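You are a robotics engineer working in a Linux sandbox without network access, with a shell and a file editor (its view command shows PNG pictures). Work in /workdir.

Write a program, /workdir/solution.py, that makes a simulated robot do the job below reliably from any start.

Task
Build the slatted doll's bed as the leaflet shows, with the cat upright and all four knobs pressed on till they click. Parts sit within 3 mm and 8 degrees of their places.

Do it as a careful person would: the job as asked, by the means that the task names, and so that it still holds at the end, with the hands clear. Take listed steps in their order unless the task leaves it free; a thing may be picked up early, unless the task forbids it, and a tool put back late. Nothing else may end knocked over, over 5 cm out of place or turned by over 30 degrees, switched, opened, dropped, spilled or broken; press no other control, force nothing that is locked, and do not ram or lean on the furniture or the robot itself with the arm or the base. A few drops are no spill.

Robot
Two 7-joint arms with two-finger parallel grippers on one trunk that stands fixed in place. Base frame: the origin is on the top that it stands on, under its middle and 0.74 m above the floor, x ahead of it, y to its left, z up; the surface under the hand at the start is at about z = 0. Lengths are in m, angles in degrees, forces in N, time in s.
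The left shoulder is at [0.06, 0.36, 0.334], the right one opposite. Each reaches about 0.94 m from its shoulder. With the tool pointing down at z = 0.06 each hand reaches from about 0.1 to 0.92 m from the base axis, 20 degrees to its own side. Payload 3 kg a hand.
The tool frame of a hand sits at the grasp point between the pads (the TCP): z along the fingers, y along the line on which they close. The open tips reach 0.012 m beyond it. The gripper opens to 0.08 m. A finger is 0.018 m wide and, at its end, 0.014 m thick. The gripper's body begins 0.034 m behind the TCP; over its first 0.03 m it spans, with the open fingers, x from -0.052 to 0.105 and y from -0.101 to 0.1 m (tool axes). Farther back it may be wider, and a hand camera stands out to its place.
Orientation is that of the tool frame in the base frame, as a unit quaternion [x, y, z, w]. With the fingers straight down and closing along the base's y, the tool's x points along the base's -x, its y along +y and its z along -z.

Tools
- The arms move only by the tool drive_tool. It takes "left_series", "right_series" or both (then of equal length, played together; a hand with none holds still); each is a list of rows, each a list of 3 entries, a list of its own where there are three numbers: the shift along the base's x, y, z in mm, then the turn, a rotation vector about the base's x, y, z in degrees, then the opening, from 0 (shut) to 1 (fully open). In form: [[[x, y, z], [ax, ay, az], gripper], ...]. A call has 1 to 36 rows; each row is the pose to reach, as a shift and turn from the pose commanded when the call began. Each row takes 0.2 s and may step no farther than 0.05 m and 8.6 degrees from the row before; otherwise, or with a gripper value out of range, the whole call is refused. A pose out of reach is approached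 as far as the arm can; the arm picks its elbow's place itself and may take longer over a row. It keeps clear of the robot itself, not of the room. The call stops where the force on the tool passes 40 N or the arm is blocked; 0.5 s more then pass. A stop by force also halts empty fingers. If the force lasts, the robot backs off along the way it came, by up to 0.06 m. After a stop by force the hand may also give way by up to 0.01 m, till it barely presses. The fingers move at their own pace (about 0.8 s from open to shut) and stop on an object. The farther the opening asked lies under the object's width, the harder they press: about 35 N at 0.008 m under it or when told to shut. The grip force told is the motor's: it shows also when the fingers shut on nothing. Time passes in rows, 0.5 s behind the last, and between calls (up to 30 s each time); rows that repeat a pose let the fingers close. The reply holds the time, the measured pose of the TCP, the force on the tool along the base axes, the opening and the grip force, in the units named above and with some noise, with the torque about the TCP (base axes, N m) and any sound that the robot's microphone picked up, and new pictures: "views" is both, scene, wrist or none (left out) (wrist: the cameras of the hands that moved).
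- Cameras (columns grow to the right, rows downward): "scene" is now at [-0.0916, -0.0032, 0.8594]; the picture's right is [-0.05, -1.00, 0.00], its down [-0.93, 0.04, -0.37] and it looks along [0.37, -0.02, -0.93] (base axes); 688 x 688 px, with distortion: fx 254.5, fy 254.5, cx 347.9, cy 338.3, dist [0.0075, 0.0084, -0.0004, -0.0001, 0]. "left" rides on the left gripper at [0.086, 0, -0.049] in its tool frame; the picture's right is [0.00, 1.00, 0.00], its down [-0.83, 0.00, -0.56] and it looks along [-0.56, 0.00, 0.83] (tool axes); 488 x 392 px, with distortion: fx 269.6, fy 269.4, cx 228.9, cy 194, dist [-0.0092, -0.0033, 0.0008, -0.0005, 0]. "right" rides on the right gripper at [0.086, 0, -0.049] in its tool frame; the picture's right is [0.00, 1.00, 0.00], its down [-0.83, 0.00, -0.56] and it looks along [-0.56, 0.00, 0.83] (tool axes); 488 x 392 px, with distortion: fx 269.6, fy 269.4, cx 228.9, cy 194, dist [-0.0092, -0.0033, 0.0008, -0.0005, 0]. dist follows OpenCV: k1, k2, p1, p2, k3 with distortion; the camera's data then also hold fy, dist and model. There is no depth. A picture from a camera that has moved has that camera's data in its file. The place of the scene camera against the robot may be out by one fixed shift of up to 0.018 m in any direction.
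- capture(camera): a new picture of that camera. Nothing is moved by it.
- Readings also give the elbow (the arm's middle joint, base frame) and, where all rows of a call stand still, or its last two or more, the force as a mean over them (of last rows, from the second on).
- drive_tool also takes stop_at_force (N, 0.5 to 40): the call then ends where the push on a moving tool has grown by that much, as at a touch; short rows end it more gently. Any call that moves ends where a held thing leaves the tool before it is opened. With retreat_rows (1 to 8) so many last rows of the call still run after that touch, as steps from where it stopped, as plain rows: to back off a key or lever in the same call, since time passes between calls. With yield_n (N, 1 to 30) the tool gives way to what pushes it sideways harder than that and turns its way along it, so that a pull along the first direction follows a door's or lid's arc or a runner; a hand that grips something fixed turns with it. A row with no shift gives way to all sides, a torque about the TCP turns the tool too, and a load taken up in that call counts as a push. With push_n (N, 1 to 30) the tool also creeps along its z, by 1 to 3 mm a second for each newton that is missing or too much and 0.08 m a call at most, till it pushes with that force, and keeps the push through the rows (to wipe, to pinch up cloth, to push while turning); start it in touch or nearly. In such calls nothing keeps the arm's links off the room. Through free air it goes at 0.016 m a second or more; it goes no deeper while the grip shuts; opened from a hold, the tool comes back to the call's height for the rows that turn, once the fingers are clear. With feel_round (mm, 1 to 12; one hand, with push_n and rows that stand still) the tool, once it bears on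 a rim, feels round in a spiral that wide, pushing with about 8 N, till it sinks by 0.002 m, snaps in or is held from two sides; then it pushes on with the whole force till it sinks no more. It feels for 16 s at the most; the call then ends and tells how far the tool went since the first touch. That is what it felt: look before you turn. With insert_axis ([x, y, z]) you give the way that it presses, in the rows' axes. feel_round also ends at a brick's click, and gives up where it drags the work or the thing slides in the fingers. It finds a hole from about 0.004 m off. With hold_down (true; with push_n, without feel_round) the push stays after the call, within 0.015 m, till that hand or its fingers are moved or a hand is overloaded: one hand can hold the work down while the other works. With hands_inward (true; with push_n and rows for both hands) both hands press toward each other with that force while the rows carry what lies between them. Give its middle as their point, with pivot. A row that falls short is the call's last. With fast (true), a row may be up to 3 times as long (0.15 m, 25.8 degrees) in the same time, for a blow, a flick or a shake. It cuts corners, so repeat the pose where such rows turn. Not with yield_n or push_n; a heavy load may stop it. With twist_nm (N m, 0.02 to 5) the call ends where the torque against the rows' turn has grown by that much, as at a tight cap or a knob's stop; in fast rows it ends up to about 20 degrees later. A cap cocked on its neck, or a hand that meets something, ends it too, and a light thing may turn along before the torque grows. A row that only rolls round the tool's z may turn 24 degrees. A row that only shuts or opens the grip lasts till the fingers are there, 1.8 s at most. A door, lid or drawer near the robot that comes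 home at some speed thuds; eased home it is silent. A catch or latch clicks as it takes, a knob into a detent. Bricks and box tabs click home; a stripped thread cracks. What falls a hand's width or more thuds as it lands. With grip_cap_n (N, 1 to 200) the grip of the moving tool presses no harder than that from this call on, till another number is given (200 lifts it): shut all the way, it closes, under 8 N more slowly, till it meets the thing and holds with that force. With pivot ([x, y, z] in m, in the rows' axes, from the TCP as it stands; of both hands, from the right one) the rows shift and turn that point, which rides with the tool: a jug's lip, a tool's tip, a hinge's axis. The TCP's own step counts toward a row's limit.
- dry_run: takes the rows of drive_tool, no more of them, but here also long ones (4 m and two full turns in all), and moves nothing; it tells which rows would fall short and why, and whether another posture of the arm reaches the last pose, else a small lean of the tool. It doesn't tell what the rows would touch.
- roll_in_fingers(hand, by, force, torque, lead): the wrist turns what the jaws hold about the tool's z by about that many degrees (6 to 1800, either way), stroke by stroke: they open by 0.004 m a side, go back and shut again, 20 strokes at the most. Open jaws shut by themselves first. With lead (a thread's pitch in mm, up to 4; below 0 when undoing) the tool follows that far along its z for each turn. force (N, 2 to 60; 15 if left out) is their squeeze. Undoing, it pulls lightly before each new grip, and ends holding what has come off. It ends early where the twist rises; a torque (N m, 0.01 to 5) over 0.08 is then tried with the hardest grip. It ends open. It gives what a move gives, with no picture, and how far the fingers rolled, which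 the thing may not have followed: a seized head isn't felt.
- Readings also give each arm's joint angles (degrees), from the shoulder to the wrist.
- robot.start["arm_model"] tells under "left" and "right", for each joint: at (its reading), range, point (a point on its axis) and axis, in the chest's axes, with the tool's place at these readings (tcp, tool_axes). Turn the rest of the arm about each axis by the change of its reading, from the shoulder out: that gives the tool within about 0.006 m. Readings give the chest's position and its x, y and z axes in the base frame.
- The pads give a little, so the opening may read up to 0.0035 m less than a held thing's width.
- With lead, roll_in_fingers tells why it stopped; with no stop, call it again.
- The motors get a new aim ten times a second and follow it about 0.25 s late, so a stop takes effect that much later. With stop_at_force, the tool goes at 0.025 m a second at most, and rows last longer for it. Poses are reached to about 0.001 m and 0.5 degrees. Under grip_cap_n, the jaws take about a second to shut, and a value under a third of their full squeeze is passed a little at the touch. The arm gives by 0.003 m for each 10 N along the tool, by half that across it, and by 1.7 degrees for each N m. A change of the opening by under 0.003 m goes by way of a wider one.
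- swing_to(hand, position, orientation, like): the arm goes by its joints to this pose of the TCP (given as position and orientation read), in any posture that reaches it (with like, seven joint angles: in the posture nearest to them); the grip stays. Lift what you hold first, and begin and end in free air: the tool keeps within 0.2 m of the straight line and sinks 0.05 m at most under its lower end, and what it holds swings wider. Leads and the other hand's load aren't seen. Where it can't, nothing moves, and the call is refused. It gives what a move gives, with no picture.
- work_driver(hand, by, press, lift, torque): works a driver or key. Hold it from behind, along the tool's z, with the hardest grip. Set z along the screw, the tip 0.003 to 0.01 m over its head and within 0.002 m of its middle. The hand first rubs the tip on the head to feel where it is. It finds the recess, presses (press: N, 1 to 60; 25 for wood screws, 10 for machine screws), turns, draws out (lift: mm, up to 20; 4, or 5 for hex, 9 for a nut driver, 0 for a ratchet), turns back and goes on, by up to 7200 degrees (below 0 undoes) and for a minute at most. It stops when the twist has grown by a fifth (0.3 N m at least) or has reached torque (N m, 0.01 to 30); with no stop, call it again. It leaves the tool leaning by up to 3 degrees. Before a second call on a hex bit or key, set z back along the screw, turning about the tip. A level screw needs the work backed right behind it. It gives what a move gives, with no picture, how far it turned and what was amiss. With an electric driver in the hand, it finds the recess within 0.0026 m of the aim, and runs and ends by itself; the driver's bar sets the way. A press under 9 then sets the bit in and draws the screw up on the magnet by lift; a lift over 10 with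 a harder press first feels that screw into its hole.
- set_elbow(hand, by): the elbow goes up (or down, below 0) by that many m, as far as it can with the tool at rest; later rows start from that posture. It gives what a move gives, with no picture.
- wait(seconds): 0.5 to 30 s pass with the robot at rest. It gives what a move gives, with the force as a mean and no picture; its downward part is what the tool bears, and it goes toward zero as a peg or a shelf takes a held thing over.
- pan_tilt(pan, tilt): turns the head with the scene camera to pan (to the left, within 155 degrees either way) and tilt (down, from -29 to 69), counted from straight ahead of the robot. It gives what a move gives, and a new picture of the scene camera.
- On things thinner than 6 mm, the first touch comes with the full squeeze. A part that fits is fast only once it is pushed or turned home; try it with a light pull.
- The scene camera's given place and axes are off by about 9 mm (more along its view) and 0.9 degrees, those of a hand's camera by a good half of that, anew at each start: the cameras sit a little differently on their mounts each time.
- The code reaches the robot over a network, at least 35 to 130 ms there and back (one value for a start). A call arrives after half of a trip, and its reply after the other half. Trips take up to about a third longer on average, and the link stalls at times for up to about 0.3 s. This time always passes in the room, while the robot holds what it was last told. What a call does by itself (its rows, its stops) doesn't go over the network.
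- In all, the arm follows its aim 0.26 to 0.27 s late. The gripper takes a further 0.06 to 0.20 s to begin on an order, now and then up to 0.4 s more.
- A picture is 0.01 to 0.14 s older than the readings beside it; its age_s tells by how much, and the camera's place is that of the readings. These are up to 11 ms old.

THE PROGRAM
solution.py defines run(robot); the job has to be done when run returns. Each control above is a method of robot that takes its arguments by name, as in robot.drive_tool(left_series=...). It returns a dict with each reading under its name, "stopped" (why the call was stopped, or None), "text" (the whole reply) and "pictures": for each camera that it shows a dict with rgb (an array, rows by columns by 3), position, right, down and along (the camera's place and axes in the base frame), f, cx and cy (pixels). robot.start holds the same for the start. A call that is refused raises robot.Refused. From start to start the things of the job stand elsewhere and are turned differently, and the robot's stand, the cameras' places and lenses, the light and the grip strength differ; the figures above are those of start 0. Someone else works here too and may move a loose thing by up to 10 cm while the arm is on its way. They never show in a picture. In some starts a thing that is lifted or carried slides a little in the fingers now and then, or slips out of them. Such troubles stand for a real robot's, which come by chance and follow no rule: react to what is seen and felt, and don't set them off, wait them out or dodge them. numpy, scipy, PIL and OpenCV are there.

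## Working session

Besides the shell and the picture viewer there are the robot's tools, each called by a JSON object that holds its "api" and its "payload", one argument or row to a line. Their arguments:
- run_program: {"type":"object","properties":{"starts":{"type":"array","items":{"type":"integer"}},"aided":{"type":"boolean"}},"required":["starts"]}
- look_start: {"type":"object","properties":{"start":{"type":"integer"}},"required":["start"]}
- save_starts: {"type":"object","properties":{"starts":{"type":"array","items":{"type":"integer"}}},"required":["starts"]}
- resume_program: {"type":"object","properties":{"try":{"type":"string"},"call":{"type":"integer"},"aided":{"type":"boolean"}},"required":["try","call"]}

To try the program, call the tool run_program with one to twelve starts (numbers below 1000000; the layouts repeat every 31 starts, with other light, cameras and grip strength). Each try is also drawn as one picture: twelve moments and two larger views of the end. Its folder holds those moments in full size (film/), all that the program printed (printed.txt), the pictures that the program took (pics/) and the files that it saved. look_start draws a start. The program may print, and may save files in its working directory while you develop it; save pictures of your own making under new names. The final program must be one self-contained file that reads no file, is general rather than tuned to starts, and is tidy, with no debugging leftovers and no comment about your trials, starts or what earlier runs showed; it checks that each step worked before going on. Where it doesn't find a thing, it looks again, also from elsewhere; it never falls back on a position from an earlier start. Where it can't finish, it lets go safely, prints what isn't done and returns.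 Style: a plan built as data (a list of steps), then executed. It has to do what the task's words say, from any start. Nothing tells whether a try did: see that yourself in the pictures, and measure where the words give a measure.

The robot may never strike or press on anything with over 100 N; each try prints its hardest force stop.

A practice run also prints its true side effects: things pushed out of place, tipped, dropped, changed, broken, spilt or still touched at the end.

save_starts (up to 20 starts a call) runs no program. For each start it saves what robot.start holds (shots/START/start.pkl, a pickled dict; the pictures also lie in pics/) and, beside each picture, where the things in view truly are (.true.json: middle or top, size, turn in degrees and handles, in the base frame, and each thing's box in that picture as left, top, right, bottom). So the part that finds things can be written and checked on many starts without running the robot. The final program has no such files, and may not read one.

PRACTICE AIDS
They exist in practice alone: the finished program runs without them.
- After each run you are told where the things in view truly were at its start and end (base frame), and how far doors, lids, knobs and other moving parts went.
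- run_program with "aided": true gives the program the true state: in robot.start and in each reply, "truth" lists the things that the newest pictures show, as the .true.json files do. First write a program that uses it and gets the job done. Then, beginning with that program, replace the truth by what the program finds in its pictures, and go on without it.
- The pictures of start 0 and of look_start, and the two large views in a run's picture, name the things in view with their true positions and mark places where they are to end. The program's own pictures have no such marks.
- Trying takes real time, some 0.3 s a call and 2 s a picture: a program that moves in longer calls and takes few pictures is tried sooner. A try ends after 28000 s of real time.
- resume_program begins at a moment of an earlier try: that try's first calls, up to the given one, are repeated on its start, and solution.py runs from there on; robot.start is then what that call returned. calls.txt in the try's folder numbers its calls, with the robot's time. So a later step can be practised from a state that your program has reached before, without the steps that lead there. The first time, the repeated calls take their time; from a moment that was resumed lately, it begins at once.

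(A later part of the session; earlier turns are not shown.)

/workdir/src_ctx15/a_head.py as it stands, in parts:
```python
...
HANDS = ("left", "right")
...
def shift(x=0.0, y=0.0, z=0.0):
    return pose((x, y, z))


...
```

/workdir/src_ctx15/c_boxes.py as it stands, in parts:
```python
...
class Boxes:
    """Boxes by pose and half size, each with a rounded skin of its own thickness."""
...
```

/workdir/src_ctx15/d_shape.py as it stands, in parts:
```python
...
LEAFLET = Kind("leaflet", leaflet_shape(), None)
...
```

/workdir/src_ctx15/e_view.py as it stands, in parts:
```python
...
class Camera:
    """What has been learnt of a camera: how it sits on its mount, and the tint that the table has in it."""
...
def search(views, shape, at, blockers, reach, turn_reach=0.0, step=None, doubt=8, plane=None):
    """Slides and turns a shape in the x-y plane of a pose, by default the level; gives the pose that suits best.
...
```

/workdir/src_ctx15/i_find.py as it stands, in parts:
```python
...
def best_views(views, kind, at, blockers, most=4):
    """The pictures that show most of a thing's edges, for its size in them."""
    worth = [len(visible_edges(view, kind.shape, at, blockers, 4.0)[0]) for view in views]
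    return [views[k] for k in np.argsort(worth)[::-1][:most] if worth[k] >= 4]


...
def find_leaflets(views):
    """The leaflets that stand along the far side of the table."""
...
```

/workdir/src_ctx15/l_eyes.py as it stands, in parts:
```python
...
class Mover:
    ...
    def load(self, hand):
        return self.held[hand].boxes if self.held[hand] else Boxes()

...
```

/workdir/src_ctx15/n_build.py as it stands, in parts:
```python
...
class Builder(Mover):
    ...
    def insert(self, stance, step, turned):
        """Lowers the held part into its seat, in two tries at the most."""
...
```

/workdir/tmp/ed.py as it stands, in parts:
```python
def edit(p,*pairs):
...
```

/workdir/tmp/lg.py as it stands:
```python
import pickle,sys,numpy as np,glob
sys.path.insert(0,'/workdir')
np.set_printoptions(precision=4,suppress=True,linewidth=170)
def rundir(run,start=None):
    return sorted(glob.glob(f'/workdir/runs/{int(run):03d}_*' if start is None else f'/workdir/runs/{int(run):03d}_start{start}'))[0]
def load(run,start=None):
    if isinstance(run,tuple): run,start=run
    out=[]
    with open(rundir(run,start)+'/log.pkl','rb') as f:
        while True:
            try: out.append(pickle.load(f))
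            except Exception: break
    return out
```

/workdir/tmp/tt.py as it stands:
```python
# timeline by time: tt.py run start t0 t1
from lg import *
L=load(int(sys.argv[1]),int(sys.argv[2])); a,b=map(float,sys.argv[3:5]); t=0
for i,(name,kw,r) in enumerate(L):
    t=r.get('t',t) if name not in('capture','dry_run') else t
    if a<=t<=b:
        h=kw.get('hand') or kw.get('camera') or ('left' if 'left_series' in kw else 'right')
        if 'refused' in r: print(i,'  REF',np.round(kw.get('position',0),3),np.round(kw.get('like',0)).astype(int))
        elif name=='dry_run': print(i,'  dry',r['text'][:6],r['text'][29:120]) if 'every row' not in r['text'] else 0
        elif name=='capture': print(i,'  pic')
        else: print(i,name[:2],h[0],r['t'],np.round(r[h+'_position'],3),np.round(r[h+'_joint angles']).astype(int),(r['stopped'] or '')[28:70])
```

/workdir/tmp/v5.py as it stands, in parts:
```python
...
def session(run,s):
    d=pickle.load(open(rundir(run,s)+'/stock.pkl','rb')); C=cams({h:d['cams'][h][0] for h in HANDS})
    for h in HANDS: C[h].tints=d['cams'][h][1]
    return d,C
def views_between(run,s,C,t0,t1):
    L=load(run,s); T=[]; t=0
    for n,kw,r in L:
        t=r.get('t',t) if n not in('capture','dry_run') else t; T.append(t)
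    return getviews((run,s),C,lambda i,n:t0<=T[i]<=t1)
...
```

```bash
cd /workdir; cat runs/041_start19087/log.txt | cut -c1-300; cd tmp; python tt.py 41 19087 0 170
```

```text
calibrated 8 84.0
  leaning? panel 0.57 0.61 [-1.9  0.6]
  unclear lath 0.12 [0.25  0.609 0.006]
  unclear ball knob 0.41 [ 0.434 -0.155  0.017]
  unclear ball knob 0.11 [ 0.62  -0.653  0.017]

  seated? lath | 0.10 [-0.   1.   4.1] 5.1
  seated? lath | 0.03 [ 0.1  8.8 -7.8] 9.7
  seated? lath | 0.04 [ 0.   0.8 -2.6] 3.5
  seated? lath | 0.04 [ 0.3  0.5 -7. ] 7.9
  seated? lath | 0.07 [ 0.3  1.1 -2.4] 3.3  fallen lath [0.] 
  fallen ball knob [0.51 0.06 0.64 0.56] (array([ 0.434, -0.155,  0.017]), array([0., 0., 1.]))
Traceback (most recent call last):
  File "solution.py", line 2842, in run
    builder.survey()
    ~~~~~~~~~~~~~~^^
  File "solution.py", line 1932, in survey
    self.inspect_missed(HANDS[0], views)
    ~~~~~~~~~~~~~~~~~~~^^^^^^^^^^^^^^^^^
  File "solution.py", line 1956, in inspect_missed
    self.inspect(hand, part.middle, 0.26, overview)
    ~~~~~~~~~~~~^^^^^^^^^^^^^^^^^^^^^^^^^^^^^^^^^^^
  File "solution.py", line 1941, in inspect
    views = (self.look_round(hand, target, distance, (180, 0), 15.0)
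             ~~~~~~~~~~~~~~~^^^^^^^^^^^^^^^^^^^^^^^^^^^^^^^^^^^^^^^^
  File "solution.py", line 1897, in look_round
    views = {azimuth: self.look(hand, target, distance, azimuth, lean) for azimuth in azimuths}
                      ~~~~~~~~~^^^^^^^^^^^^^^^^^^^^^^^^^^^^^^^^^^^^^^^
  File "solution.py", line 1888, in look
    self.travel(hand, joints)
    ~~~~~~~~~~~^^^^^^^^^^^^^^
  File "solution.py", line 1855, in travel
    rig.swing(hand, joints, tool)
    ~~~~~~~~~^^^^^^^^^^^^^^^^^^^^
  File "solution.py", line 963, in swing
    return end == 16 or self.swing(hand, joints, tool)
                        ~~~~~~~~~~^^^^^^^^^^^^^^^^^^^^
  File "solution.py", line 962, in swing
    self.swing_to(hand, tools[end], rows[end])
    ~~~~~~~~~~~~~^^^^^^^^^^^^^^^^^^^^^^^^^^^^^
  File "solution.py", line 949, in swing_to
    self.check_arrival(hand, tool, stopped)
    ~~~~~~~~~~~~~~~~~~^^^^^^^^^^^^^^^^^^^^^
  File "solution.py", line 942, in check_arrival
    raise Bumped(f"the {hand} hand ran into something", self.tool(hand)[:3, 3])
<run_path>.Bumped: the left hand ran into something

0 st r 0.0 [ 0.393 -0.35   0.296] [  0 -37   2 159   1  58   1] 
1 dr l 1.2 [ 0.597 -0.017  0.37 ] [31 18  5 89 -2 73 36] 
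2 dr r 2.4 [ 0.393 -0.35   0.371] [  0 -41   1 150   1  71   1] 
3 sw r 5.0 [ 0.192 -0.861  0.463] [  0 -30 -62 112 -26  78 -45] 
4 sw l 7.1 [0.323 0.1   0.346] [ 37 -23   1 139  12  79  34] 
5   pic
6 sw l 9.3 [0.322 0.4   0.346] [ -8 -40   1 151  -2  88  -7] 
7   pic
8 sw l 11.5 [0.322 0.7   0.345] [-54 -13   7 130 -13  77 -43] 
9   pic
10 sw l 15.6 [0.3   0.85  0.366] [-78  -6   8 124  28  57  95] 
11   pic
12 sw l 17.7 [0.367 0.509 0.354] [-59 -48  25 155  32  68 102] 
13   pic
14 sw l 24.6 [0.376 0.25  0.354] [  21  -48    0  160   -5   57 -156] 
15   pic
16 sw l 26.8 [0.435 0.542 0.446] [  10  -39  -31  136  -15   67 -101] 
17 sw l 28.9 [0.191 0.862 0.463] [  1 -30 -62 112 -26  78 -44] 
18 sw r 31.4 [ 0.322 -0.5    0.346] [-24 -34   1 147  -7  85 -22] 
19   pic
20 sw r 33.6 [ 0.322 -0.2    0.345] [ 23 -33   3 146  10  84  23] 
21   pic
22 sw r 37.9 [ 0.376 -0.05   0.353] [  47  -24    0  142  -11   54 -127] 
23   pic
24 sw r 39.9 [ 0.376 -0.35   0.354] [   8  -53   -5  163   -6   58 -174] 
25   pic
26 sw r 42.1 [ 0.376 -0.62   0.354] [  18  -52  -53  146  -38   64 -190] 
27   pic
28 sw r 49.8 [ 0.437 -0.316  0.33 ] [ 32 -33 -26 148 -10  62 -77] 
29 sw r 53.2 [ 0.272 -0.07   0.216] [ 43 -14   4 151  20  60  34] 
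30   pic
31 sw r 55.6 [ 0.262 -0.111  0.222] [ 56 -28  -4 164  -8  50 -32] 
32   pic
33 sw r 57.3 [ 0.254 -0.066  0.216] [ 63 -23   2 162 -32  45 -68] 
34   pic
35 sw r 61.0 [ 0.262 -0.028  0.221] [ 104  -29  -51  158  -30   40 -191] 
36   pic
37 sw r 62.2 [ 0.262 -0.027  0.281] [ 102  -37  -45  154  -29   52 -190] 
38 sw r 64.7 [ 0.519 -0.432  0.371] [  50  -32  -52  133  -25   64 -118] 
39 sw r 67.1 [ 0.192 -0.862  0.463] [  0 -30 -62 112 -24  78 -45] 
40 sw l 69.9 [0.547 0.392 0.435] [ 20 -16 -22 120  -2  73   1] 
41 sw l 72.5 [ 0.272 -0.069  0.277] [ 44  -1  13 128  20  68  47] 
42 sw l 73.8 [ 0.272 -0.069  0.217] [ 60   4  -2 131  22  60  44] 
43   pic
44 sw l 76.8 [ 0.262 -0.036  0.223] [ 66 -12   2 157  64  13  97] 
45   pic
46 sw l 81.8 [ 0.253 -0.07   0.217] [ 65  -5   5 145 -35  37 -82] 
47   pic
48 sw l 84.0 [ 0.263 -0.028  0.222] [ 59  -7   4 143  -3  49 -25] 
49   pic
50 sw l 113.0 [ 0.436 -0.156  0.202] [  52   20    4  114  -29   38 -102] 
51   pic
52 sw l 117.3 [ 0.432 -0.155  0.202] [48 30  2 94 14 69 44] 
53   pic
54 sw l 118.8 [ 0.414 -0.139  0.138] [ 54  26   1 114  -1  40  17] 
55   pic
56 sw l 121.7 [ 0.419 -0.175  0.138] [ 71  32 -16 105  10  45 102] 
57   pic
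58 sw l 128.9 [ 0.454 -0.171  0.198] [  57   28   -4  100    2   53 -166] 
59 sw l 129.8 [ 0.455 -0.171  0.138] [  56   33   -3  101    2   47 -166] 
60   pic
61 sw l 130.9 [ 0.456 -0.171  0.198] [  57   28   -4   99    3   53 -167] 
62 sw l 133.9 [ 0.45  -0.135  0.138] [ 47  28   5 110  -2  42 -75] 
63   pic
64 sw l 149.8 [ 0.45  -0.136  0.259] [ 46  18   7 106  -2  56 -76] 
65 sw l 152.6 [0.543 0.271 0.304] [-24 -11  30 135  26  53   8] 
66 sw l 155.1 [0.364 0.574 0.231] [-84 -36  50 160  48  48  80] ce on the tool passed its limit at 40 N (t
67 sw l 157.4 [0.368 0.655 0.462] [-41 -33  -6 136  11  63  18] 
68 sw l 159.8 [0.192 0.861 0.462] [  0 -31 -62 112 -25  78 -45] 
```

```bash
cd /workdir && cat src/l_eyes.py
```

```text
# ---------------------------------------------------------------- moving about and looking

SURVEY = {"left": ((0.37, 0.1, 0, 15), (0.37, 0.4, 0, 15), (0.37, 0.7, 0, 15),
                   (0.28, 0.85, 180, 22), (0.28, 0.55, 180, 22), (0.28, 0.25, 180, 22)),
          "right": ((0.37, -0.5, 0, 15), (0.37, -0.2, 0, 15),
                    (0.28, -0.05, 180, 22), (0.28, -0.35, 180, 22), (0.28, -0.62, 180, 22))}


class Mover:
    """Takes the arms about among what is known, one at a time, and looks at things."""

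    def __init__(self, robot):
        self.rig, self.bench = Rig(robot), Bench()
        self.held, self.random = self.bench.held, np.random.default_rng(0)

    def load(self, hand):
        return self.held[hand].boxes if self.held[hand] else Boxes()

    def arm(self, hand):
        other = OTHER[hand]
        return Arm(hand, self.bench.obstacles(), self.rig.boxes(other) + self.load(other).moved(self.rig.tool(other)),
                   self.rig.width(hand), self.load(hand))

    def lone_arm(self, hand):
        """The arm as it will stand once the other is parked."""
        return Arm(hand, self.bench.obstacles(), parked_boxes(OTHER[hand]), self.rig.width(hand), self.load(hand))

    def is_parked(self, hand):
        return np.abs(self.rig.joints(hand) - PARKED).max() < 8

    def travel(self, hand, joints, tool=None):
        """Goes to a posture on a free way; where the robot refuses one way, or gets no nearer on it, on another."""
        rig, setbacks = self.rig, 0
        tool = tool_pose(hand, joints) if tool is None else tool

        def way_left():
            distance, angle = apart(rig.tool(hand), tool)
            return max(distance, 0.003 * angle)

        least = way_left()
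        while setbacks < 5:
            way = self.arm(hand).way(rig.joints(hand), joints, self.random, setbacks % 2)
            if way is None:
                break
            with contextlib.suppress(Refusal):
                if all(rig.swing(hand, posture) for posture in way[:-1]):
                    rig.swing(hand, joints, tool)
            if way_left() < 0.006:
                return
            note(" short%.0f" % (way_left() / MM), end="")  #DEV
            setbacks += way_left() > least - 0.01
            least = min(least, way_left())
        raise Unreached(f"there is no free way for the {hand} arm")

    def park(self, hand):
        if not self.is_parked(hand):
            self.travel(hand, PARKED)

    def look(self, hand, target, distance, azimuths, lean=15.0):
        """A picture of a point from about such a place, or from the next best that the arm gets to; or None."""
        arm, options = self.lone_arm(hand), []
        for azimuth, turned, leaned, farther in itertools.product(
                np.atleast_1d(azimuths), (0, 25, -25, 50, -50), (0, 12, -12, 25, -25), (0, 0.05, 0.11)):
            tool = camera_pose(target, distance + farther, azimuth + turned, lean + leaned)
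            options.append((abs(turned) / 15 + abs(leaned) / 10 + farther / 0.03, tool))
        costs, tools = (np.array(values) for values in zip(*options))
        free = (np.minimum(*arm.hand_room(tools)) > 0.018) & (from_shoulder(OTHER[hand], tools) > CROWDED)
        known = self.bench.known()
        blockers = arm.foreign + PEDESTALS + known[gaps(known, Boxes(shift(*target), (0, 0, 0))) > 0.004]
        ranked = []
        for cost, tool in sorted(zip(costs[free], tools[free]), key=lambda item: item[0]):
            if len(ranked) >= 4 and cost > sorted(item[0] for item in ranked)[1]:
                break
            joints, effort = arm.posture(tool, limit=7.0)
            if joints is not None and not hidden(np.array([target]), (tool @ MOUNT)[:3, 3], blockers)[0]:
                ranked.append((cost + effort + np.abs(joints - self.rig.joints(hand)).max() / 90, joints))
        for _, joints in sorted(ranked, key=lambda item: item[0])[:4]:
            with contextlib.suppress(Unreached):
                self.park(OTHER[hand])
                self.travel(hand, joints)
                view = self.rig.view(hand)
                view.body += self.load(hand).moved(view.tool)
                return view
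            note(" nolook", end="")  #DEV
        return None

    def look_round(self, hand, target, distance, azimuths, lean):
        """Pictures of a point from these sides: by this hand, or by the other where it can't get there."""
        views = {azimuth: self.look(hand, target, distance, azimuth, lean) for azimuth in azimuths}
        views = [view or self.look(OTHER[hand], target, distance, azimuth, lean) for azimuth, view in views.items()]
        return [view for view in views if view]

    def look_over(self, aside=0.0):
        """Pictures of the whole table, from the usual sides or so many degrees aside."""
        views = [self.look(hand, (x, y, 0), 0.42 / np.cos(np.radians(lean)), azimuth + aside, lean)
                 for hand in HANDS for x, y, azimuth, lean in SURVEY[hand]]
        return [view for view in views if view]

    def survey(self):
        """Looks the whole table over, calibrates both cameras on the frame, and takes stock of the parts."""
        rig, bench = self.rig, self.bench
        for hand in HANDS:
            rig.slide(hand, (0, 0, max(0.001, 0.37 - rig.tool(hand)[2, 3])), 0.04)
        views = self.look_over()
        found = find(views, FRAME, Boxes(), least=0.2)
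        if not found:
            views += self.look_over(50.0)
            found = find(views, FRAME, Boxes(), least=0.2)
        if not found:
            raise Trouble("the frame is nowhere to be seen")
        frame = calibrate(views, found[0][1], Boxes())
        middle = apply(frame, (0, 0, FRAME_TOP * MM))
        close = [self.look(hand, middle, distance, azimuth, lean) for hand in HANDS[::-1]
                 for azimuth, distance, lean in ((0, 0.25, 12), (90, 0.21, 28), (180, 0.25, 12), (270, 0.21, 28))]
        views += [view for view in close if view]
        frame = calibrate(views, frame, Boxes())
        frame = max((track(views[-6:], FRAME.shape, at, Boxes()) for at in (frame, frame @ turn("z", 180))),
                    key=lambda found: found[1])[0]
        bench.frame = Thing(FRAME, calibrate(views, frame, Boxes()))
        note("calibrated", sum(view is not None for view in close), rig.reading["t"])  #DEV
        bench.take_stock(views)
        if not bench.holder:
            bench.take_stock(views + self.look_over(50.0))
        self.inspect_missed(HANDS[0], views)
        if not bench.is_complete():
            note("lacking", {k.name: bench.lacking(k) for k in KIT if bench.lacking(k)})  #DEV
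            self.review(HANDS[0], bench.frame.middle)

    def inspect(self, hand, point, distance, overview=()):
        """Looks at the surroundings of a point from all sides, and brings what is known of them up to date."""
        bench, target = self.bench, np.append(np.clip(point[:2], *WHOLE_TABLE), 0.025)
        aside, nearer = self.random.uniform(-25, 25), self.random.uniform(0.7, 0.9)
        views = (self.look_round(hand, target, distance, (180, 0), 15.0)
                 + self.look_round(hand, target, nearer * distance, np.add(aside, (-45, 45, 135, -135)), 35.0))
        region = np.clip(target[:2] + np.array([[-0.75], [0.75]]) * distance, *WHOLE_TABLE)
        bench.update(views, region)
        for step in PLAN:
            bench.find_seated(views, step)
        for kind in KIT if views else ():
            bench.find_fallen([*views, *overview], kind, region)
        bench.sort_clutter()

    def inspect_missed(self, hand, overview):
        """Inspects the places where a lacking part was last seen, or seemed to be: the nearest to the frame first."""
        bench = self.bench
        for part in sorted(bench.missed[-5:], key=lambda part: np.linalg.norm(part.middle - bench.frame.middle)):
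            if bench.lacking(part.kind):
                self.inspect(hand, part.middle, 0.26, overview)

    def review(self, hand, point):
        """Inspects a place. While parts are lacking it looks again: over the whole table, then closely where parts
        were missed, at the frame and the holder, and at what it took for clutter."""
        bench = self.bench
        self.inspect(hand, point, 0.32)
        if bench.is_complete():
            return
        note("  whole table")  #DEV
        overview = self.look_over()
        bench.update(overview, WHOLE_TABLE)
        for kind in KIT:
            bench.find_loose(overview, kind)
        bench.sort_clutter()
        self.inspect_missed(hand, overview)
        patches = sorted(bench.clutter.where[:, :3, 3], key=lambda patch: np.linalg.norm(patch - point))[:3]
        for spot in [thing.middle for thing in (bench.frame, bench.holder) if thing] + patches:
            if not bench.is_complete():
                self.inspect(hand, spot, 0.26, overview)
        if not bench.is_complete():
            bench.clutter, bench.foreign = bench.clutter + bench.foreign, Boxes()
```

View /workdir/runs/041_start19087/film.png

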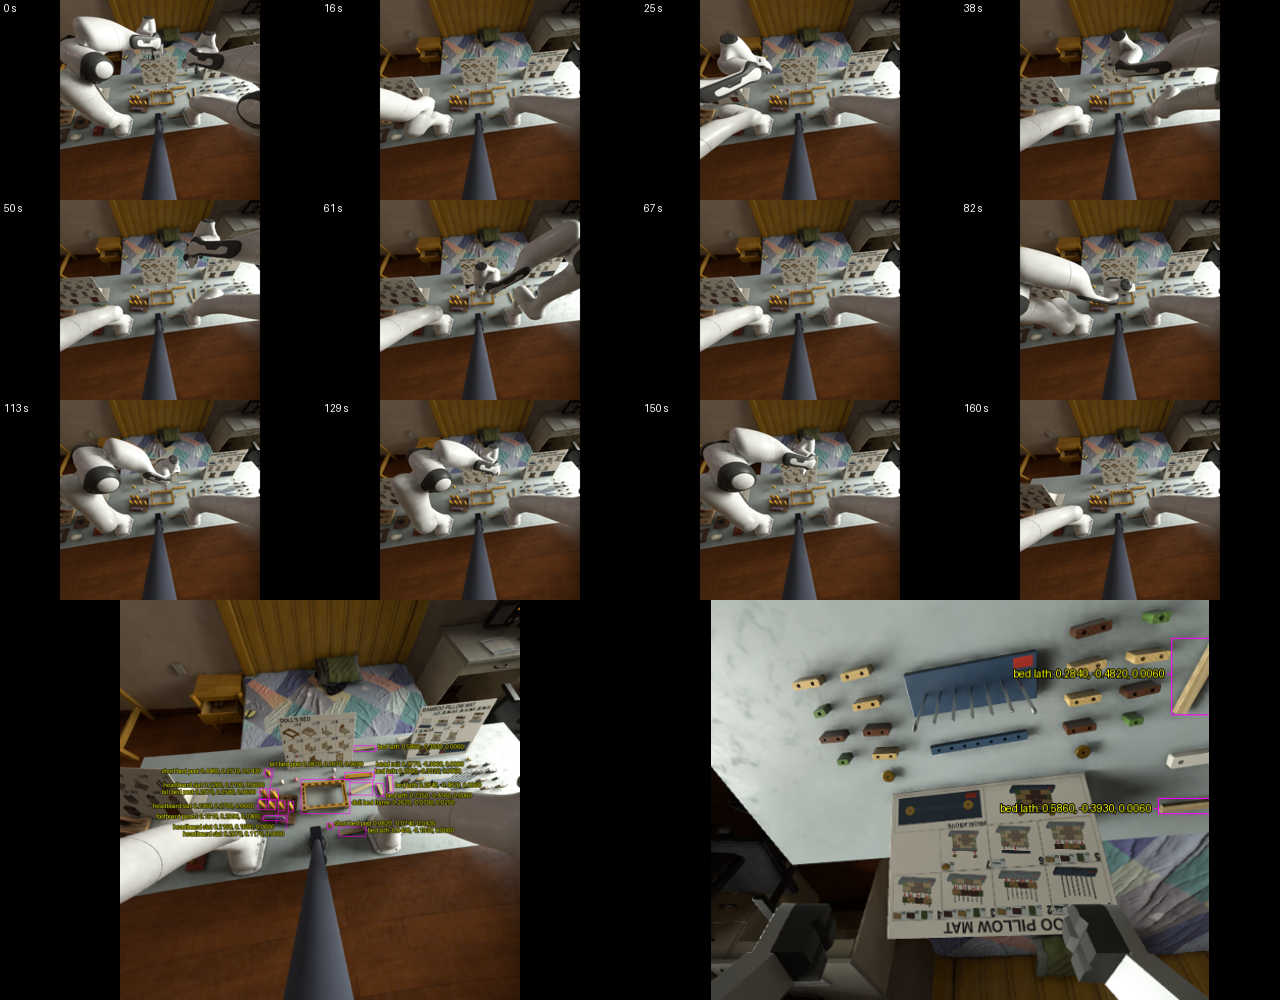

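```bash
cd /workdir && ./build.sh final; cat tmp/q7.py; sed -n 1,140p src/j_bench.py; grep -n "def find_leaflets" -A32 src/i_find.py
```

```text
2806 solution.py
from p6 import *
import re,os
for r in sys.argv[1:]:
    run,s=map(int,r.split('/'))
    t1=float(open(rundir(run,s)+'/log.txt').readline().split()[-1]); d,C=session(run,s)
    V=views_between(run,s,C,0,t1+.01)
    t=time.time()
    B=Bench(); B.frame=Thing(FRAME,d['frame']); B.take_stock(V)
    print(r,'L',s%31,round(time.time()-t),'lack',{k.name:B.lacking(k) for k in KIT if B.lacking(k)},'missed',[(p.kind.name,p.middle.round(3).tolist()) for p in B.missed],'clutter',len(B.clutter),'foreign',len(B.foreign),flush=True)


# ---------------------------------------------------------------- what is known of the work top

KIT = {PANEL: 1, TALL_POST: 2, SLAT: 4, HEAD_RAIL: 1, LATH: 5, FOOT_RAIL: 1, SHORT_POST: 2, CAP: 2, BALL: 2}
UNSEEN = box((-400, -2000, 0), (1200, 2000, 150)) + box((500, -2000, 0), (1200, 2000, 290))
SEATED_SPREAD = (0.0005, 0.001, 0.003, 0.03, 0.005, 0.005)
LEVEL_TOLERANCE = 0.0028
KIT_REACH = 0.5


def is_within(point, region):
    return bool(((region[0] < point[:2]) & (point[:2] < region[1])).all())


class Thing:
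    """A thing at a pose. One that stands in a socket of the holder can't be turned much against it. A loose part
    is free once it is known not to get shut in. A held one has an origin, and is askew if it sits badly in the hand."""

    def __init__(self, kind, at, in_holder=False):
        self.kind, self.at, self.in_holder = kind, at, in_holder
        self.is_free, self.is_askew, self.origin = False, False, None

    def followed(self, views, blockers, reach):
        """Its pose as the pictures show it, if it is still about where it was, and how well they bear that out."""
        can_turn = self.kind is PANEL or not self.in_holder
        at, score = follow(views, self.kind, self.at, blockers, reach, 4.0 * can_turn, EXPECTED)
        if self.in_holder and score < SURE and len(views) > 2:
            leaning, better = follow_leaning(views, self.kind, self.at, blockers)
            note("  leaning?", self.kind.name, "%.2f %.2f" % (score, better), np.degrees(leaning[2, :2]).round(1))  #DEV
            if better > score + 0.1 and leaning[:3, 2] @ self.at[:3, 2] < np.cos(np.radians(4)):
                return leaning, better
        return at, score

    @property
    def boxes(self):
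        return self.kind.shape.boxes.moved(self.at)

    @property
    def middle(self):
        return apply(self.at, self.kind.shape.middle)

    @property
    def way_up(self):
        """The shift for each metre of height by which it is lifted: along its length if it leans in a socket."""
        return self.at[:3, 2] / self.at[2, 2] if self.kind in SOCKETS and self.at[2, 2] > 0.95 else np.array(UP)


class Bench:
    """The frame with the parts built into it (posed in its axes), the loose parts, those that are held or missed,
    and all else on the table: clutter, which may yet turn out to be a part, and what is foreign to the job."""

    def __init__(self):
        self.frame, self.holder, self.holder_home, self.leaflets = None, None, None, []
        self.built, self.loose, self.missed, self.clutter, self.foreign = [], [], [], Boxes(), UNSEEN
        self.held = dict.fromkeys(HANDS)

    def things(self):
        return [thing for thing in [self.frame, self.holder] + self.leaflets + self.loose + self.built if thing]

    def known(self, *left_out):
        def boxes(things):
            return joined(thing.boxes for thing in things if thing and thing not in left_out)

        standing = boxes([self.frame, self.holder] + self.leaflets + self.loose)
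        return standing + boxes(self.built).moved(self.frame.at) if self.frame else standing

    def obstacles(self, *left_out):
        return self.known(*left_out) + self.clutter + self.foreign

    def riders(self, thing):
        """A thing and the parts that go along when it is slid."""
        if thing is self.frame:
            return [thing] + self.built + [part for part in self.loose if rest_height(part.kind, part.at) > 0.03]
        return [thing] + [part for part in self.loose if part.in_holder and thing is self.holder]

    def is_covered(self, part):
        """Whether something reaches over a loose part, so that lifting it would lift that too."""
        others = self.known(part)
        lifted = part.boxes.moved([shift(z=height) for height in (0.01, 0.02, 0.03, 0.04)])
        return gaps(lifted, others[gaps(others, part.boxes) > 0]).min() < -0.001

    def slid(self, thing, offset):
        """The bench as it would be with a thing slid over the table."""
        def then(other):
            at = shift(*offset) @ other.at
            if other is thing and gaps(thing.kind.shape.boxes.moved(laid_flat(thing.kind, at)), self.known(thing)).min() > 0:
                at = laid_flat(thing.kind, at)
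            return Thing(other.kind, at, other.in_holder) if other in self.riders(thing) else other

        bench = copy.copy(self)
        bench.frame, bench.holder, bench.loose = then(self.frame), then(self.holder), [then(part) for part in self.loose]
        return bench

    def parts(self, kind):
        return [part for part in self.loose if part.kind is kind]

    def open_seats(self, step):
        return [seat for seat in step.seats if all(part.at is not seat for part in self.built)]

    def lacking(self, kind):
        return KIT[kind] - sum(part.kind is kind for part in self.built + self.loose + list(self.held.values()) if part)

    def is_complete(self):
        return not any(self.lacking(kind) for kind in KIT)

    def miss(self, part):
        self.loose.remove(part)
        self.missed.append(part)

    def find_holder(self, views):
        """The holder is taken the way round in which its sockets hold the most."""
        def filled(at):
            return sum(paint_share(views, kind, at @ socket, Boxes())[0] for kind in SOCKETS for socket in SOCKETS[kind])

        guesses = sum(proposals(views, HOLDER, HOLDER.rests[0], WHOLE_TABLE, self.known(), 3), [])
        if guesses:
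            at = max(guesses, key=filled)
            content = joined(kind.shape.boxes.moved(at @ socket) for kind in SOCKETS for socket in SOCKETS[kind])
            at, score = follow(views, HOLDER, at, self.known() + content, 0.012, 5.0)
            print('holder', round(score, 2), round(filled(at), 1)) if VERBOSE else 0  #DEV
            self.holder = Thing(HOLDER, at) if score > 0.3 else None
            self.holder_home = apply(at, HOLDER.shape.middle)

    def find_in_holder(self, views):
        expected = [Thing(kind, self.holder.at @ socket, True)
                    for kind in SOCKETS for socket in SOCKETS[kind] if self.holder]
        for part in expected:
            others = self.known() + joined(other.boxes for other in expected if other is not part)
            if self.lacking(part.kind) and all(np.linalg.norm(part.middle - o.middle) > 0.02 for o in self.loose):
                at, score = part.followed(views, others, 0.003)
                print(part.kind.name, round(score, 2), (at - part.at)[:2, 3] * 1e3) if VERBOSE else 0  #DEV
                if score > LIKELY:
                    self.loose.append(Thing(part.kind, at, True))

    def find_loose(self, views, kind):
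        """Adds the parts of a kind that are lacking, as far as pictures of the whole table show them. Other kits lie
        there too: what is unclear, or far from the frame, counts as missed till it has been seen from close by."""
        wanted = self.lacking(kind)
        found = find(views, kind, self.known() + self.foreign, WHOLE_TABLE, wanted, 0.3) if wanted else []
259:def find_leaflets(views):
260-    """The leaflets that stand along the far side of the table."""
261-    def best(at, *reaches):
262-        some = best_views(views, LEAFLET, at, Boxes(), 4)
263-        return search(some, LEAFLET.shape, at, Boxes(), *reaches, doubt=100) if some else (at, 0.0)
264-
265-    def apart_from(found, distance):
266-        kept = []
267-        for at, score in sorted(found, key=lambda item: -item[1]):
268-            if all(np.abs(at[:2, 3] - other[:2, 3]).max() > distance for other, _ in kept):
269-                kept.append((at, score))
270-        return kept
271-
272-    rough = [best(shift(x, y), 0.055, 5.0, 0.007) for x in (0.47, 0.56, 0.65) for y in np.arange(-0.9, 1.0, 0.1)]
273-    exact = [best(at, 0.014, 2.0, 0.002) for at, _ in apart_from(rough, 0.015)[:12]]
274-    print('leaflets', [(at[:2, 3].round(3).tolist(), round(score, 2)) for at, score in apart_from(exact, 0.015)[:6]]) if VERBOSE else 0  #DEV
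275-    return [at for at, score in apart_from(exact, 0.4) if score > 0.25]
276-
277-
278-def find_clutter(views, known):
279-    """Boxes over whatever else lies on the table: low ones over narrow patches, tall ones over wide patches."""
280-    region = np.array([[0.0, WHOLE_TABLE[0, 1]], [0.7, WHOLE_TABLE[1, 1]]])
281-    votes, count = overhead(views, "table", 0.015, region, known.grown(0.002))
282-    mask = cv2.morphologyEx(np.uint8((votes < 0.25 * count) & (count > 0.9)), cv2.MORPH_OPEN, np.ones((3, 3)))
283-    labels, count = ndimage.label(mask)
284-    inset = ndimage.distance_transform_edt(mask) * CELL
285-    patches, boxes = [np.argwhere(labels == k + 1) for k in range(count)], Boxes()
286-    while patches:
287-        cells = patches.pop()
288-        middle, size, angle = cv2.minAreaRect(np.float32(cells))
289-        if len(cells) < 0.7 * size[0] * size[1] and min(size) * CELL > 0.03:
290-            along = cells[:, np.ptp(cells, axis=0).argmax()]
291-            patches += [cells[along <= along.mean()], cells[along > along.mean()]]
```

```bash
cd /workdir && grep -E '^ ! |^DRAG|pluck|LETGO|whole table' runs/041_start19190/log.txt | cut -c1-170 | head -40; cd tmp; python - <<'E'
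import pickle,numpy as np,glob
np.set_printoptions(precision=3,suppress=True)
for d in ['041_start19190','040_start18911']+[g.split('/')[-1] for g in glob.glob('../runs/0[34]*') if int(g.split('start')[1])%31==22]:
    try:
        s=pickle.load(open('../runs/'+d+'/stock.pkl','rb')); print(d,[(l[:2,3].round(3).tolist(),int(np.degrees(np.arctan2(l[1,0],l[0,0])))) for l in s['leaflets']])
    except Exception as e: print(d,e)
E
```

```text
slat [-117.   40.] r 475 c0.0 seen 0.63 p0.86 s0.9 [-1.2 -3.8] seen 0.64 p0.59 s0.9 [-1.6  2.5] w-0.3  Fz 0.0 LETGO
 ! Dropped('right') 496.3 [0.293 0.248 0.154]
DRAG slat [ -4. -25.   0.] slat r 608 c37.2 seen 0.77 p0.94 s1.0 [-0.1 -0.7] seen 0.61 p0.89 s1.0 [-0.5 -0.6] press [0.2 0.3 0.5] slid [ -4.4 -24.5   0. ] [-0.1  1.9  3.3
short post [117. -72.] l 788 c1.0 seen 0.62 p0.46 s1.0 [-0.3  0.2] seen 0.59 p0.85 s1.0 [ 0.5 -0.8] w-0.8  Fz -0.5 LETGO
 ! Dropped('left') 815.8 [0.45  0.146 0.206]
 ! Misplaced('a ball knob is not where it was') 1171.9 [0.283 0.098 0.223]
  whole table
 ! Misplaced('a ball knob is nowhere to be seen') 1382.0 [0.409 0.095 0.215]
  whole table
 ! Misplaced('a ball knob is nowhere to be seen') 1639.6 [ 0.436 -0.545  0.157]
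  whole table
 ! Misplaced('a ball knob is nowhere to be seen') 1902.8 [ 0.438 -0.548  0.162]
  whole table
 ! Misplaced('a ball knob is nowhere to be seen') 2162.2 [ 0.437 -0.54   0.155]
  whole table
 ! Misplaced('a ball knob is nowhere to be seen') 2500.5 [ 0.408 -0.523  0.163]
  whole table
 ! Misplaced('a ball knob is nowhere to be seen') 2867.1 [ 0.411 -0.52   0.172]
  whole table
 ! Misplaced('a ball knob is nowhere to be seen') 3235.6 [ 0.449 -0.529  0.13 ]
  whole table
041_start19190 [([0.617, 0.088], 1), ([0.453, 0.821], 0)]
040_start18911 [([0.617, 0.089], 1), ([0.451, 0.821], 0), ([0.609, -0.805], 0)]
041_start19087 [Errno 2] No such file or directory: '../runs/041_start19087/stock.pkl'
037_start15987 [([0.571, -0.077], -1), ([0.558, -0.854], 0)]
038_start16638 [([0.572, -0.077], -1), ([0.56, -0.854], 0)]
```

```bash
cd /workdir && sed -n 140,253p src/j_bench.py; sed -n 291,298p src/i_find.py; grep -n "LEAFLET" src/d_shape.py; cd tmp; cat > q8.py <<'E'
from p6 import *
import os
run,s=map(int,sys.argv[1].split('/')); src=int(sys.argv[2]) if len(sys.argv)>2 else s
t1=float(open(rundir(run,s)+'/log.txt').readline().split()[-1])
if os.path.exists(rundir(run,s)+'/stock.pkl'): d,C=session(run,s)
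else: C={h:Camera() for h in HANDS}
V=views_between(run,s,C,0,t1+.01)
def best(at,*reaches):
    some=best_views(V,LEAFLET,at,Boxes(),4)
    return search(some,LEAFLET.shape,at,Boxes(),*reaches,doubt=100) if some else (at,0.0)
def apart_from(found, distance):
    kept = []
    for at, score in sorted(found, key=lambda item: -item[1]):
        if all(np.abs(at[:2, 3] - other[:2, 3]).max() > distance for other, _ in kept): kept.append((at, score))
    return kept
t=time.time()
rough=[best(shift(x,y),0.055,5.0,0.007) for x in (0.29,0.38,0.47,0.56,0.65) for y in np.arange(-0.9,1.0,0.1)]
R=apart_from(rough,0.015)[:20]
print(time.time()-t,[(a[:2,3].round(3).tolist(),round(sc,2)) for a,sc in R])
ex=[best(a,0.014,2.0,0.002) for a,_ in R]
print([(a[:2,3].round(3).tolist(),round(sc,2)) for a,sc in ex])
E
(timeout 100 python q8.py 41/19087 > a.txt 2>&1 &  timeout 100 python q8.py 41/19190 > b.txt 2>&1; wait); cat a.txt b.txt
```

```text
        found = find(views, kind, self.known() + self.foreign, WHOLE_TABLE, wanted, 0.3) if wanted else []
        found = [(score - 1.5 * max(0, apart(at, self.frame.at)[0] - KIT_REACH), at) for score, at in found]
        for merit, at in sorted(found, key=lambda item: -item[0])[:wanted + 1]:
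            part = Thing(kind, right_way_up(views, kind, at, self.known()))
            if self.lacking(kind) and merit > 0.55:
                self.loose.append(part)
            elif self.lacking(kind) and merit > 0.1 and all(apart(at, other.at)[0] > 0.03 for other in self.missed):
                note("  unclear", kind.name, round(merit, 2), part.middle.round(3))  #DEV
                self.missed.append(part)

    def find_fallen(self, views, kind, region):
        """The same from pictures taken all round a region, in which parts may also lie on other things."""
        while self.lacking(kind):
            blockers = self.known() + self.foreign
            found = find(views, kind, blockers, region, least=0.0)
            found += [part.followed(views, blockers, 0.004)[::-1] for part in self.missed if part.kind is kind
                      and is_within(part.middle, region) and gaps(kind.shape.cores.moved(part.at), blockers).min() > -0.003]
            if all(score < 0.7 for score, _ in found):
                same_paint = self.known(*(thing for thing in self.things() if thing.kind.paint != kind.paint))
                found.append(find_tumbled(views, kind, blockers, same_paint, region))
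            score, at = max(found, key=lambda item: item[0])
            note("  fallen", kind.name, np.round([s for s, _ in found], 2), "" if at is None else (apply(at, kind.shape.middle).round(3), at[2, :3].round(2)))  #DEV
            if score < LIKELY:
                return
            self.loose.append(Thing(kind, right_way_up(views, kind, at, blockers)))

    def measure_frame(self, view, load=Boxes()):
        """Fixes the frame's pose from a picture, and tells whether that shows it about where it was. Once the laths
        hide its notches, it is they that tell where it is along its length."""
        frame, laths = self.frame, [part for part in self.built if part.kind is LATH]
        blockers = self.known(frame) + load
        if len(laths) == KIT[LATH]:
            at = track([view], LATHED_FRAME, frame.at, self.known(frame, *laths) + load)[0]
            at, score = fit_on_level([view], FRAME.shape, at, blockers, (0.0005, 0.0005, 0.003), (2.0, 1.5))
        else:
            at, score = track([view], FRAME.shape, frame.at, blockers)
        note(" | frame %.2f" % score, ((at - frame.at)[:2, 3] / MM).round(1), round(apart(at, frame.at)[1], 2), end="")  #DEV
        frame.at = at if score > 0.55 else frame.at
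        return score > 0.55

    def fit_at_seat(self, views, part, spread, trust=EXPECTED):
        """A built part's pose in these pictures, how sure that is, and how far its corners are off their level.
        Since the seat bears it, corners that seem too low count only by half."""
        shape, seat, blockers = part.kind.shape, self.frame.at @ part.at, self.known(part)
        upright = pose(apply(seat, shape.middle), seat[:3, [1, 2, 0]])
        starts = (seat, search(views, shape, seat, blockers, 0.008, 3.0, plane=upright)[0])
        at, score = max((follow_freely(views, part.kind, start, blockers, spread, trust) for start in starts),
                        key=lambda found: found[1])
        note(" | %.2f" % score, (apply(inverse(seat) @ at, shape.middle) / MM - shape.middle / MM).round(1), "%.1f" % (np.abs(apply(at - seat, shape.corners)[:, 2]).max() / MM), end="")  #DEV
        raised = apply(at - seat, shape.corners)[:, 2]
        return at, score, max(raised.max(), -raised.min() / 2)

    def find_seated(self, views, step):
        """Counts a part as built in that was lacking, or taken for loose, but sits in one of a step's open seats."""
        for seat in () if step.joint.clicks else self.open_seats(step):
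            part, at, rest = Thing(step.kind, seat), self.frame.at @ seat, copy.copy(self)
            rest.loose = [other for other in self.loose if other.kind is not step.kind
                          or np.linalg.norm(other.middle - apply(at, step.kind.shape.middle)) > 0.02]
            some = best_views(views, step.kind, at, rest.known()) if rest.lacking(step.kind) else []
            if len(some) > 1:
                note("\n  seated?", step.kind.name, end="")  #DEV
                _, score, off = rest.fit_at_seat(some, part, SEATED_SPREAD, UNEXPECTED)
                if score > 0.5 and off < LEVEL_TOLERANCE:
                    self.loose, self.built = rest.loose, self.built + [part]

    def update(self, views, region):
        """Brings up to date what these pictures show of a region. Parts that are no longer there are missed."""
        for thing in filter(None, [self.frame, self.holder] + self.loose):
            others = self.known(thing)
            painted, shown = paint_share(views, thing.kind, thing.at, others)
            if shown < 1.5 or not is_within(thing.middle, region):
                continue
            at, score = thing.followed(views, others, 0.004)
            if score > LIKELY:
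                change = at @ inverse(thing.at)
                for rider in self.riders(thing) if thing is self.holder else [thing]:
                    rider.at = change @ rider.at
            elif thing.kind not in KIT:
                note("  moved", thing.kind.name, round(score, 2))  #DEV
                self.find_again(views, thing, region)
            elif score < 0.3 and painted < 0.5 and thing in self.loose:
                note("  gone", thing.kind.name, round(score, 2), thing.middle.round(3))  #DEV
                self.miss(thing)
        self.find_in_holder(views)

    def find_again(self, views, thing, region):
        """Finds the frame or the holder after it was moved, taking it that it wasn't turned end for end."""
        others = joined(other.boxes for other in self.leaflets + self.loose if not other.in_holder)
        for _, at in find(views, thing.kind, others, region, least=0.3)[:1]:
            thing.at = at if (at[:2, 0] @ thing.at[:2, 0]) > 0 else at @ turn("z", 180)
            if thing is self.holder:
                self.loose = [part for part in self.loose if not part.in_holder]

    def sort_clutter(self):
        """Forgets the clutter that has turned out to be a part. Once all parts are known, the rest is foreign."""
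        parts = joined(part.boxes for part in self.loose)
        is_met = gaps(self.clutter, parts) <= 0
        tiles = tiled(self.clutter[is_met], 0.03)
        self.clutter = self.clutter[~is_met] + tiles[gaps(tiles, parts) > 0.015]
        if self.is_complete():
            self.clutter, self.foreign, self.missed = Boxes(), self.foreign + self.clutter, []

    def take_stock(self, views):
        self.loose, self.missed, self.foreign = [], [], Boxes()
        self.leaflets = [Thing(LEAFLET, at) for at in find_leaflets(views)]
        self.find_holder(views)
        self.find_in_holder(views)
        for kind in KIT:
            self.find_loose(views, kind)
        parts = joined(part.boxes for part in self.loose + [self.frame])
        self.leaflets = [leaflet for leaflet in self.leaflets if gaps(leaflet.boxes, parts).min() > -0.01]
        unclear = joined(part.boxes for part in self.missed)
        self.clutter = find_clutter(views, self.known() + unclear) + unclear
        self.sort_clutter()
            patches += [cells[along <= along.mean()], cells[along > along.mean()]]
            continue
        height = 0.17 if inset[tuple(cells.T)].max() > 0.025 else 0.032
        at = shift(*region[0] + CELL * np.array(middle), height / 2) @ turn("z", angle)
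        is_shadow = gaps(Boxes(at, (0, 0, height / 2)), known)[0] < 0.018 and min(size) * CELL < 0.025
        if not is_shadow:
            boxes += Boxes(at, ((size[0] + 1) * CELL / 2, (size[1] + 1) * CELL / 2, height / 2))
    return boxes
195:LEAFLET = Kind("leaflet", leaflet_shape(), None)
2.526792049407959 [([0.401, 0.772], 0.2), ([0.567, -0.079], 0.17), ([0.56, -0.849], 0.16), ([0.401, 0.756], 0.15), ([0.574, 0.035], 0.14), ([0.401, 0.851], 0.13), ([0.574, 0.079], 0.13), ([0.401, 0.656], 0.12), ([0.332, 0.728], 0.12), ([0.394, 0.556], 0.11), ([0.456, -0.393], 0.11), ([0.456, -0.193], 0.11), ([0.574, -0.179], 0.11), ([0.47, -0.086], 0.11), ([0.574, -0.386], 0.11), ([0.456, -0.356], 0.11), ([0.401, -0.393], 0.11), ([0.401, -0.444], 0.11), ([0.332, 0.807], 0.11), ([0.449, -0.444], 0.1)]
[([0.403, 0.768], 0.26), ([0.571, -0.077], 0.25), ([0.56, -0.851], 0.2), ([0.403, 0.768], 0.26), ([0.574, 0.025], 0.21), ([0.403, 0.851], 0.18), ([0.576, 0.077], 0.18), ([0.403, 0.664], 0.16), ([0.336, 0.726], 0.14), ([0.402, 0.556], 0.14), ([0.452, -0.397], 0.15), ([0.452, -0.191], 0.16), ([0.568, -0.189], 0.17), ([0.474, -0.084], 0.14), ([0.574, -0.384], 0.15), ([0.452, -0.352], 0.14), ([0.403, -0.395], 0.12), ([0.401, -0.456], 0.12), ([0.336, 0.803], 0.13), ([0.451, -0.442], 0.13)]
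2.5362138748168945 [([0.615, 0.086], 0.25), ([0.449, 0.821], 0.23), ([0.615, 0.056], 0.19), ([0.608, 0.193], 0.18), ([0.449, 0.9], 0.17), ([0.615, -0.044], 0.16), ([0.449, 0.756], 0.16), ([0.609, -0.814], 0.15), ([0.608, 0.244], 0.14), ([0.449, 0.607], 0.14), ([0.622, -0.172], 0.12), ([0.435, -0.756], 0.12), ([0.255, 0.035], 0.12), ([0.511, -0.044], 0.11), ([0.422, -0.649], 0.11), ([0.415, -0.749], 0.11), ([0.436, 0.928], 0.11), ([0.498, -0.786], 0.11), ([0.255, -0.044], 0.1), ([0.505, 0.044], 0.1)]
[([0.617, 0.088], 0.41), ([0.453, 0.821], 0.28), ([0.617, 0.07], 0.32), ([0.608, 0.195], 0.28), ([0.451, 0.896], 0.22), ([0.615, -0.042], 0.28), ([0.451, 0.762], 0.18), ([0.609, -0.812], 0.24), ([0.608, 0.244], 0.22), ([0.453, 0.609], 0.18), ([0.624, -0.17], 0.19), ([0.433, -0.762], 0.15), ([0.257, 0.029], 0.12), ([0.515, -0.04], 0.16), ([0.424, -0.663], 0.12), ([0.417, -0.763], 0.11), ([0.442, 0.93], 0.16), ([0.512, -0.79], 0.15), ([0.259, -0.046], 0.13), ([0.513, 0.042], 0.13)]
```

```bash
cd /workdir && python - <<'E'
import sys
sys.path.insert(0,'tmp'); from ed import edit
edit('i_find.py',
 ('"""The leaflets that stand along the far side of the table."""','"""The leaflets that stand along the far side of the table, one behind each kit."""'),
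 ('for x in (0.47, 0.56, 0.65) for y in np.arange(-0.9, 1.0, 0.1)]','for x in (0.38, 0.47, 0.56, 0.65) for y in np.arange(-1, 1.1, 0.1)]'),
 ('apart_from(rough, 0.015)[:12]]','apart_from(rough, 0.015)[:24]]'),
 ('apart_from(exact, 0.4) if score > 0.25]','apart_from(exact, 0.6) if score > 0.17]'))
E
./build.sh final; python tmp/unused.py; cd tmp; head -12 p6.py v5.py | cut -c1-200; cat > q9.py <<'E'
from p6 import *
import os,pickle
for r in sys.argv[1:]:
    run,s=map(int,r.split('/'))
    t1=float(open(rundir(run,s)+'/log.txt').readline().split()[-1]); old=None
    if os.path.exists(rundir(run,s)+'/stock.pkl'): d,C=session(run,s); old=sorted([l[:2,3].round(2).tolist() for l in d['leaflets']],key=lambda p:p[1])
    else: C={h:Camera() for h in HANDS}
    V=views_between(run,s,C,0,t1+.01)
    print(r,s%31,'old',old,'new',sorted([l[:2,3].round(2).tolist() for l in find_leaflets(V)],key=lambda p:p[1]),flush=True)
E
(timeout 75 python q9.py 41/19087 41/19190 41/19055 41/19185 40/18922 40/18917 40/18910 41/19153 41/19264 40/18913 40/18918 41/19302 > a.txt 2>&1 &  timeout 75 python q9.py 40/18926 40/18927 40/18920 40/18924 39/18615 39/18625 39/18605 39/18604 39/18628 39/18630 39/18623 39/18611 > b.txt 2>&1; wait); cat a.txt b.txt
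```

```text
2806 solution.py
unused attr set()
undefined set()
long []
==> p6.py <==
from v5 import *
import time
exec(open('/workdir/src/z_plan.py').read())
K={k.name:k for k in KIT}
def benchat(run,s,t=None):
    fs=sorted(glob.glob(rundir(run,s)+'/bench*.pkl')); f=[f for f in fs if t is None or int(f[-8:-4])<=t][-1]
    d=pickle.load(open(f,'rb')); B=Bench(); B.frame=Thing(FRAME,d['frame']); B.holder=Thing(HOLDER,d['holder']); B.holder_home=d['home']
    B.leaflets=[Thing(LEAFLET,a) for a in d['leaflets']]; B.loose=[Thing(K[n],a,h) for n,a,h in d['loose']]; B.clutter=Boxes(*d['clutter']); B.foreign=Boxes(*d['foreign'])
    seats=[x for st in PLAN for x in st.seats]
    B.built=[Thing(K[n],[x for x in seats if np.allclose(x,a)][0]) for n,a in d['built']]
    return B,PLAN[d['step']]
np.set_printoptions(precision=3,suppress=True,linewidth=200)

==> v5.py <==
from vis import *
import copy
def session(run,s):
    d=pickle.load(open(rundir(run,s)+'/stock.pkl','rb')); C=cams({h:d['cams'][h][0] for h in HANDS})
    for h in HANDS: C[h].tints=d['cams'][h][1]
    return d,C
def views_between(run,s,C,t0,t1):
    L=load(run,s); T=[]; t=0
    for n,kw,r in L:
        t=r.get('t',t) if n not in('capture','dry_run') else t; T.append(t)
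    return getviews((run,s),C,lambda i,n:t0<=T[i]<=t1)
def crops(V,p,size=44,sc=4):
41/19087 22 old None new [[0.56, -0.85], [0.57, -0.08], [0.4, 0.77]]
41/19190 1 old [[0.62, 0.09], [0.45, 0.82]] new [[0.61, -0.81], [0.62, 0.09], [0.45, 0.82]]
41/19055 21 old [[0.61, -0.41], [0.62, 0.41]] new [[0.61, -0.41], [0.62, 0.41]]
41/19185 27 old [[0.61, -0.41], [0.6, 0.49]] new [[0.61, -0.41], [0.6, 0.49]]
40/18922 12 old [[0.56, -0.26], [0.57, 0.58]] new [[0.56, -0.26], [0.57, 0.58]]
40/18917 7 old [[0.61, -0.7], [0.61, 0.17], [0.45, 0.92]] new [[0.61, -0.7], [0.61, 0.17], [0.45, 0.92]]
40/18910 0 old [[0.61, -0.7], [0.62, 0.12], [0.45, 0.92]] new [[0.61, -0.7], [0.62, 0.12], [0.45, 0.92]]
41/19153 26 old [[0.61, -0.7], [0.62, 0.14], [0.45, 0.92]] new [[0.61, -0.7], [0.62, 0.14], [0.45, 0.92]]
41/19264 13 old [[0.62, -0.03], [0.45, 0.77]] new [[0.61, -0.85], [0.62, -0.03], [0.45, 0.77]]
40/18913 3 old [[0.61, -0.61], [0.62, 0.25]] new [[0.61, -0.61], [0.62, 0.25], [0.45, 1.02]]
40/18918 8 old [[0.61, -0.61], [0.62, 0.21]] new [[0.61, -0.61], [0.62, 0.21], [0.45, 1.02]]
41/19302 20 old [[0.61, -0.8], [0.6, -0.01], [0.45, 0.82]] new [[0.61, -0.8], [0.6, -0.01], [0.45, 0.82]]
40/18926 16 old [[0.56, -0.81], [0.56, -0.01]] new [[0.56, -0.81], [0.56, -0.01], [0.4, 0.82]]
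40/18927 17 old [[0.61, -0.61], [0.61, 0.24]] new [[0.61, -0.61], [0.61, 0.24], [0.45, 1.02]]
40/18920 10 old [[0.61, -0.61], [0.62, 0.22]] new [[0.61, -0.61], [0.62, 0.22], [0.46, 1.02]]
40/18924 14 old [[0.61, -0.8], [0.62, -0.01], [0.45, 0.82]] new [[0.61, -0.8], [0.62, -0.01], [0.45, 0.82]]
39/18615 15 old [[0.61, -0.7], [0.62, 0.12], [0.45, 0.92]] new [[0.61, -0.7], [0.62, 0.12], [0.45, 0.92]]
39/18625 25 old [[0.62, 0.02], [0.45, 0.82]] new [[0.61, -0.8], [0.62, 0.02], [0.45, 0.82]]
39/18605 5 old [[0.62, 0.03], [0.45, 0.82]] new [[0.61, -0.8], [0.62, 0.03], [0.45, 0.82]]
39/18604 4 old [[0.62, 0.05], [0.45, 0.82]] new [[0.61, -0.8], [0.62, 0.05], [0.45, 0.82]]
39/18628 28 old [[0.61, -0.61], [0.62, 0.22]] new [[0.61, -0.61], [0.62, 0.22], [0.45, 1.02]]
39/18630 30 old [[0.61, -0.7], [0.61, 0.13], [0.45, 0.93]] new [[0.61, -0.7], [0.61, 0.13], [0.45, 0.93]]
39/18623 23 old [[0.62, -0.12], [0.45, 0.72]] new [[0.61, -0.91], [0.62, -0.12], [0.45, 0.72]]
39/18611 11 old [[0.61, -0.7], [0.61, 0.13], [0.45, 0.92]] new [[0.61, -0.7], [0.61, 0.13], [0.45, 0.92]]
```

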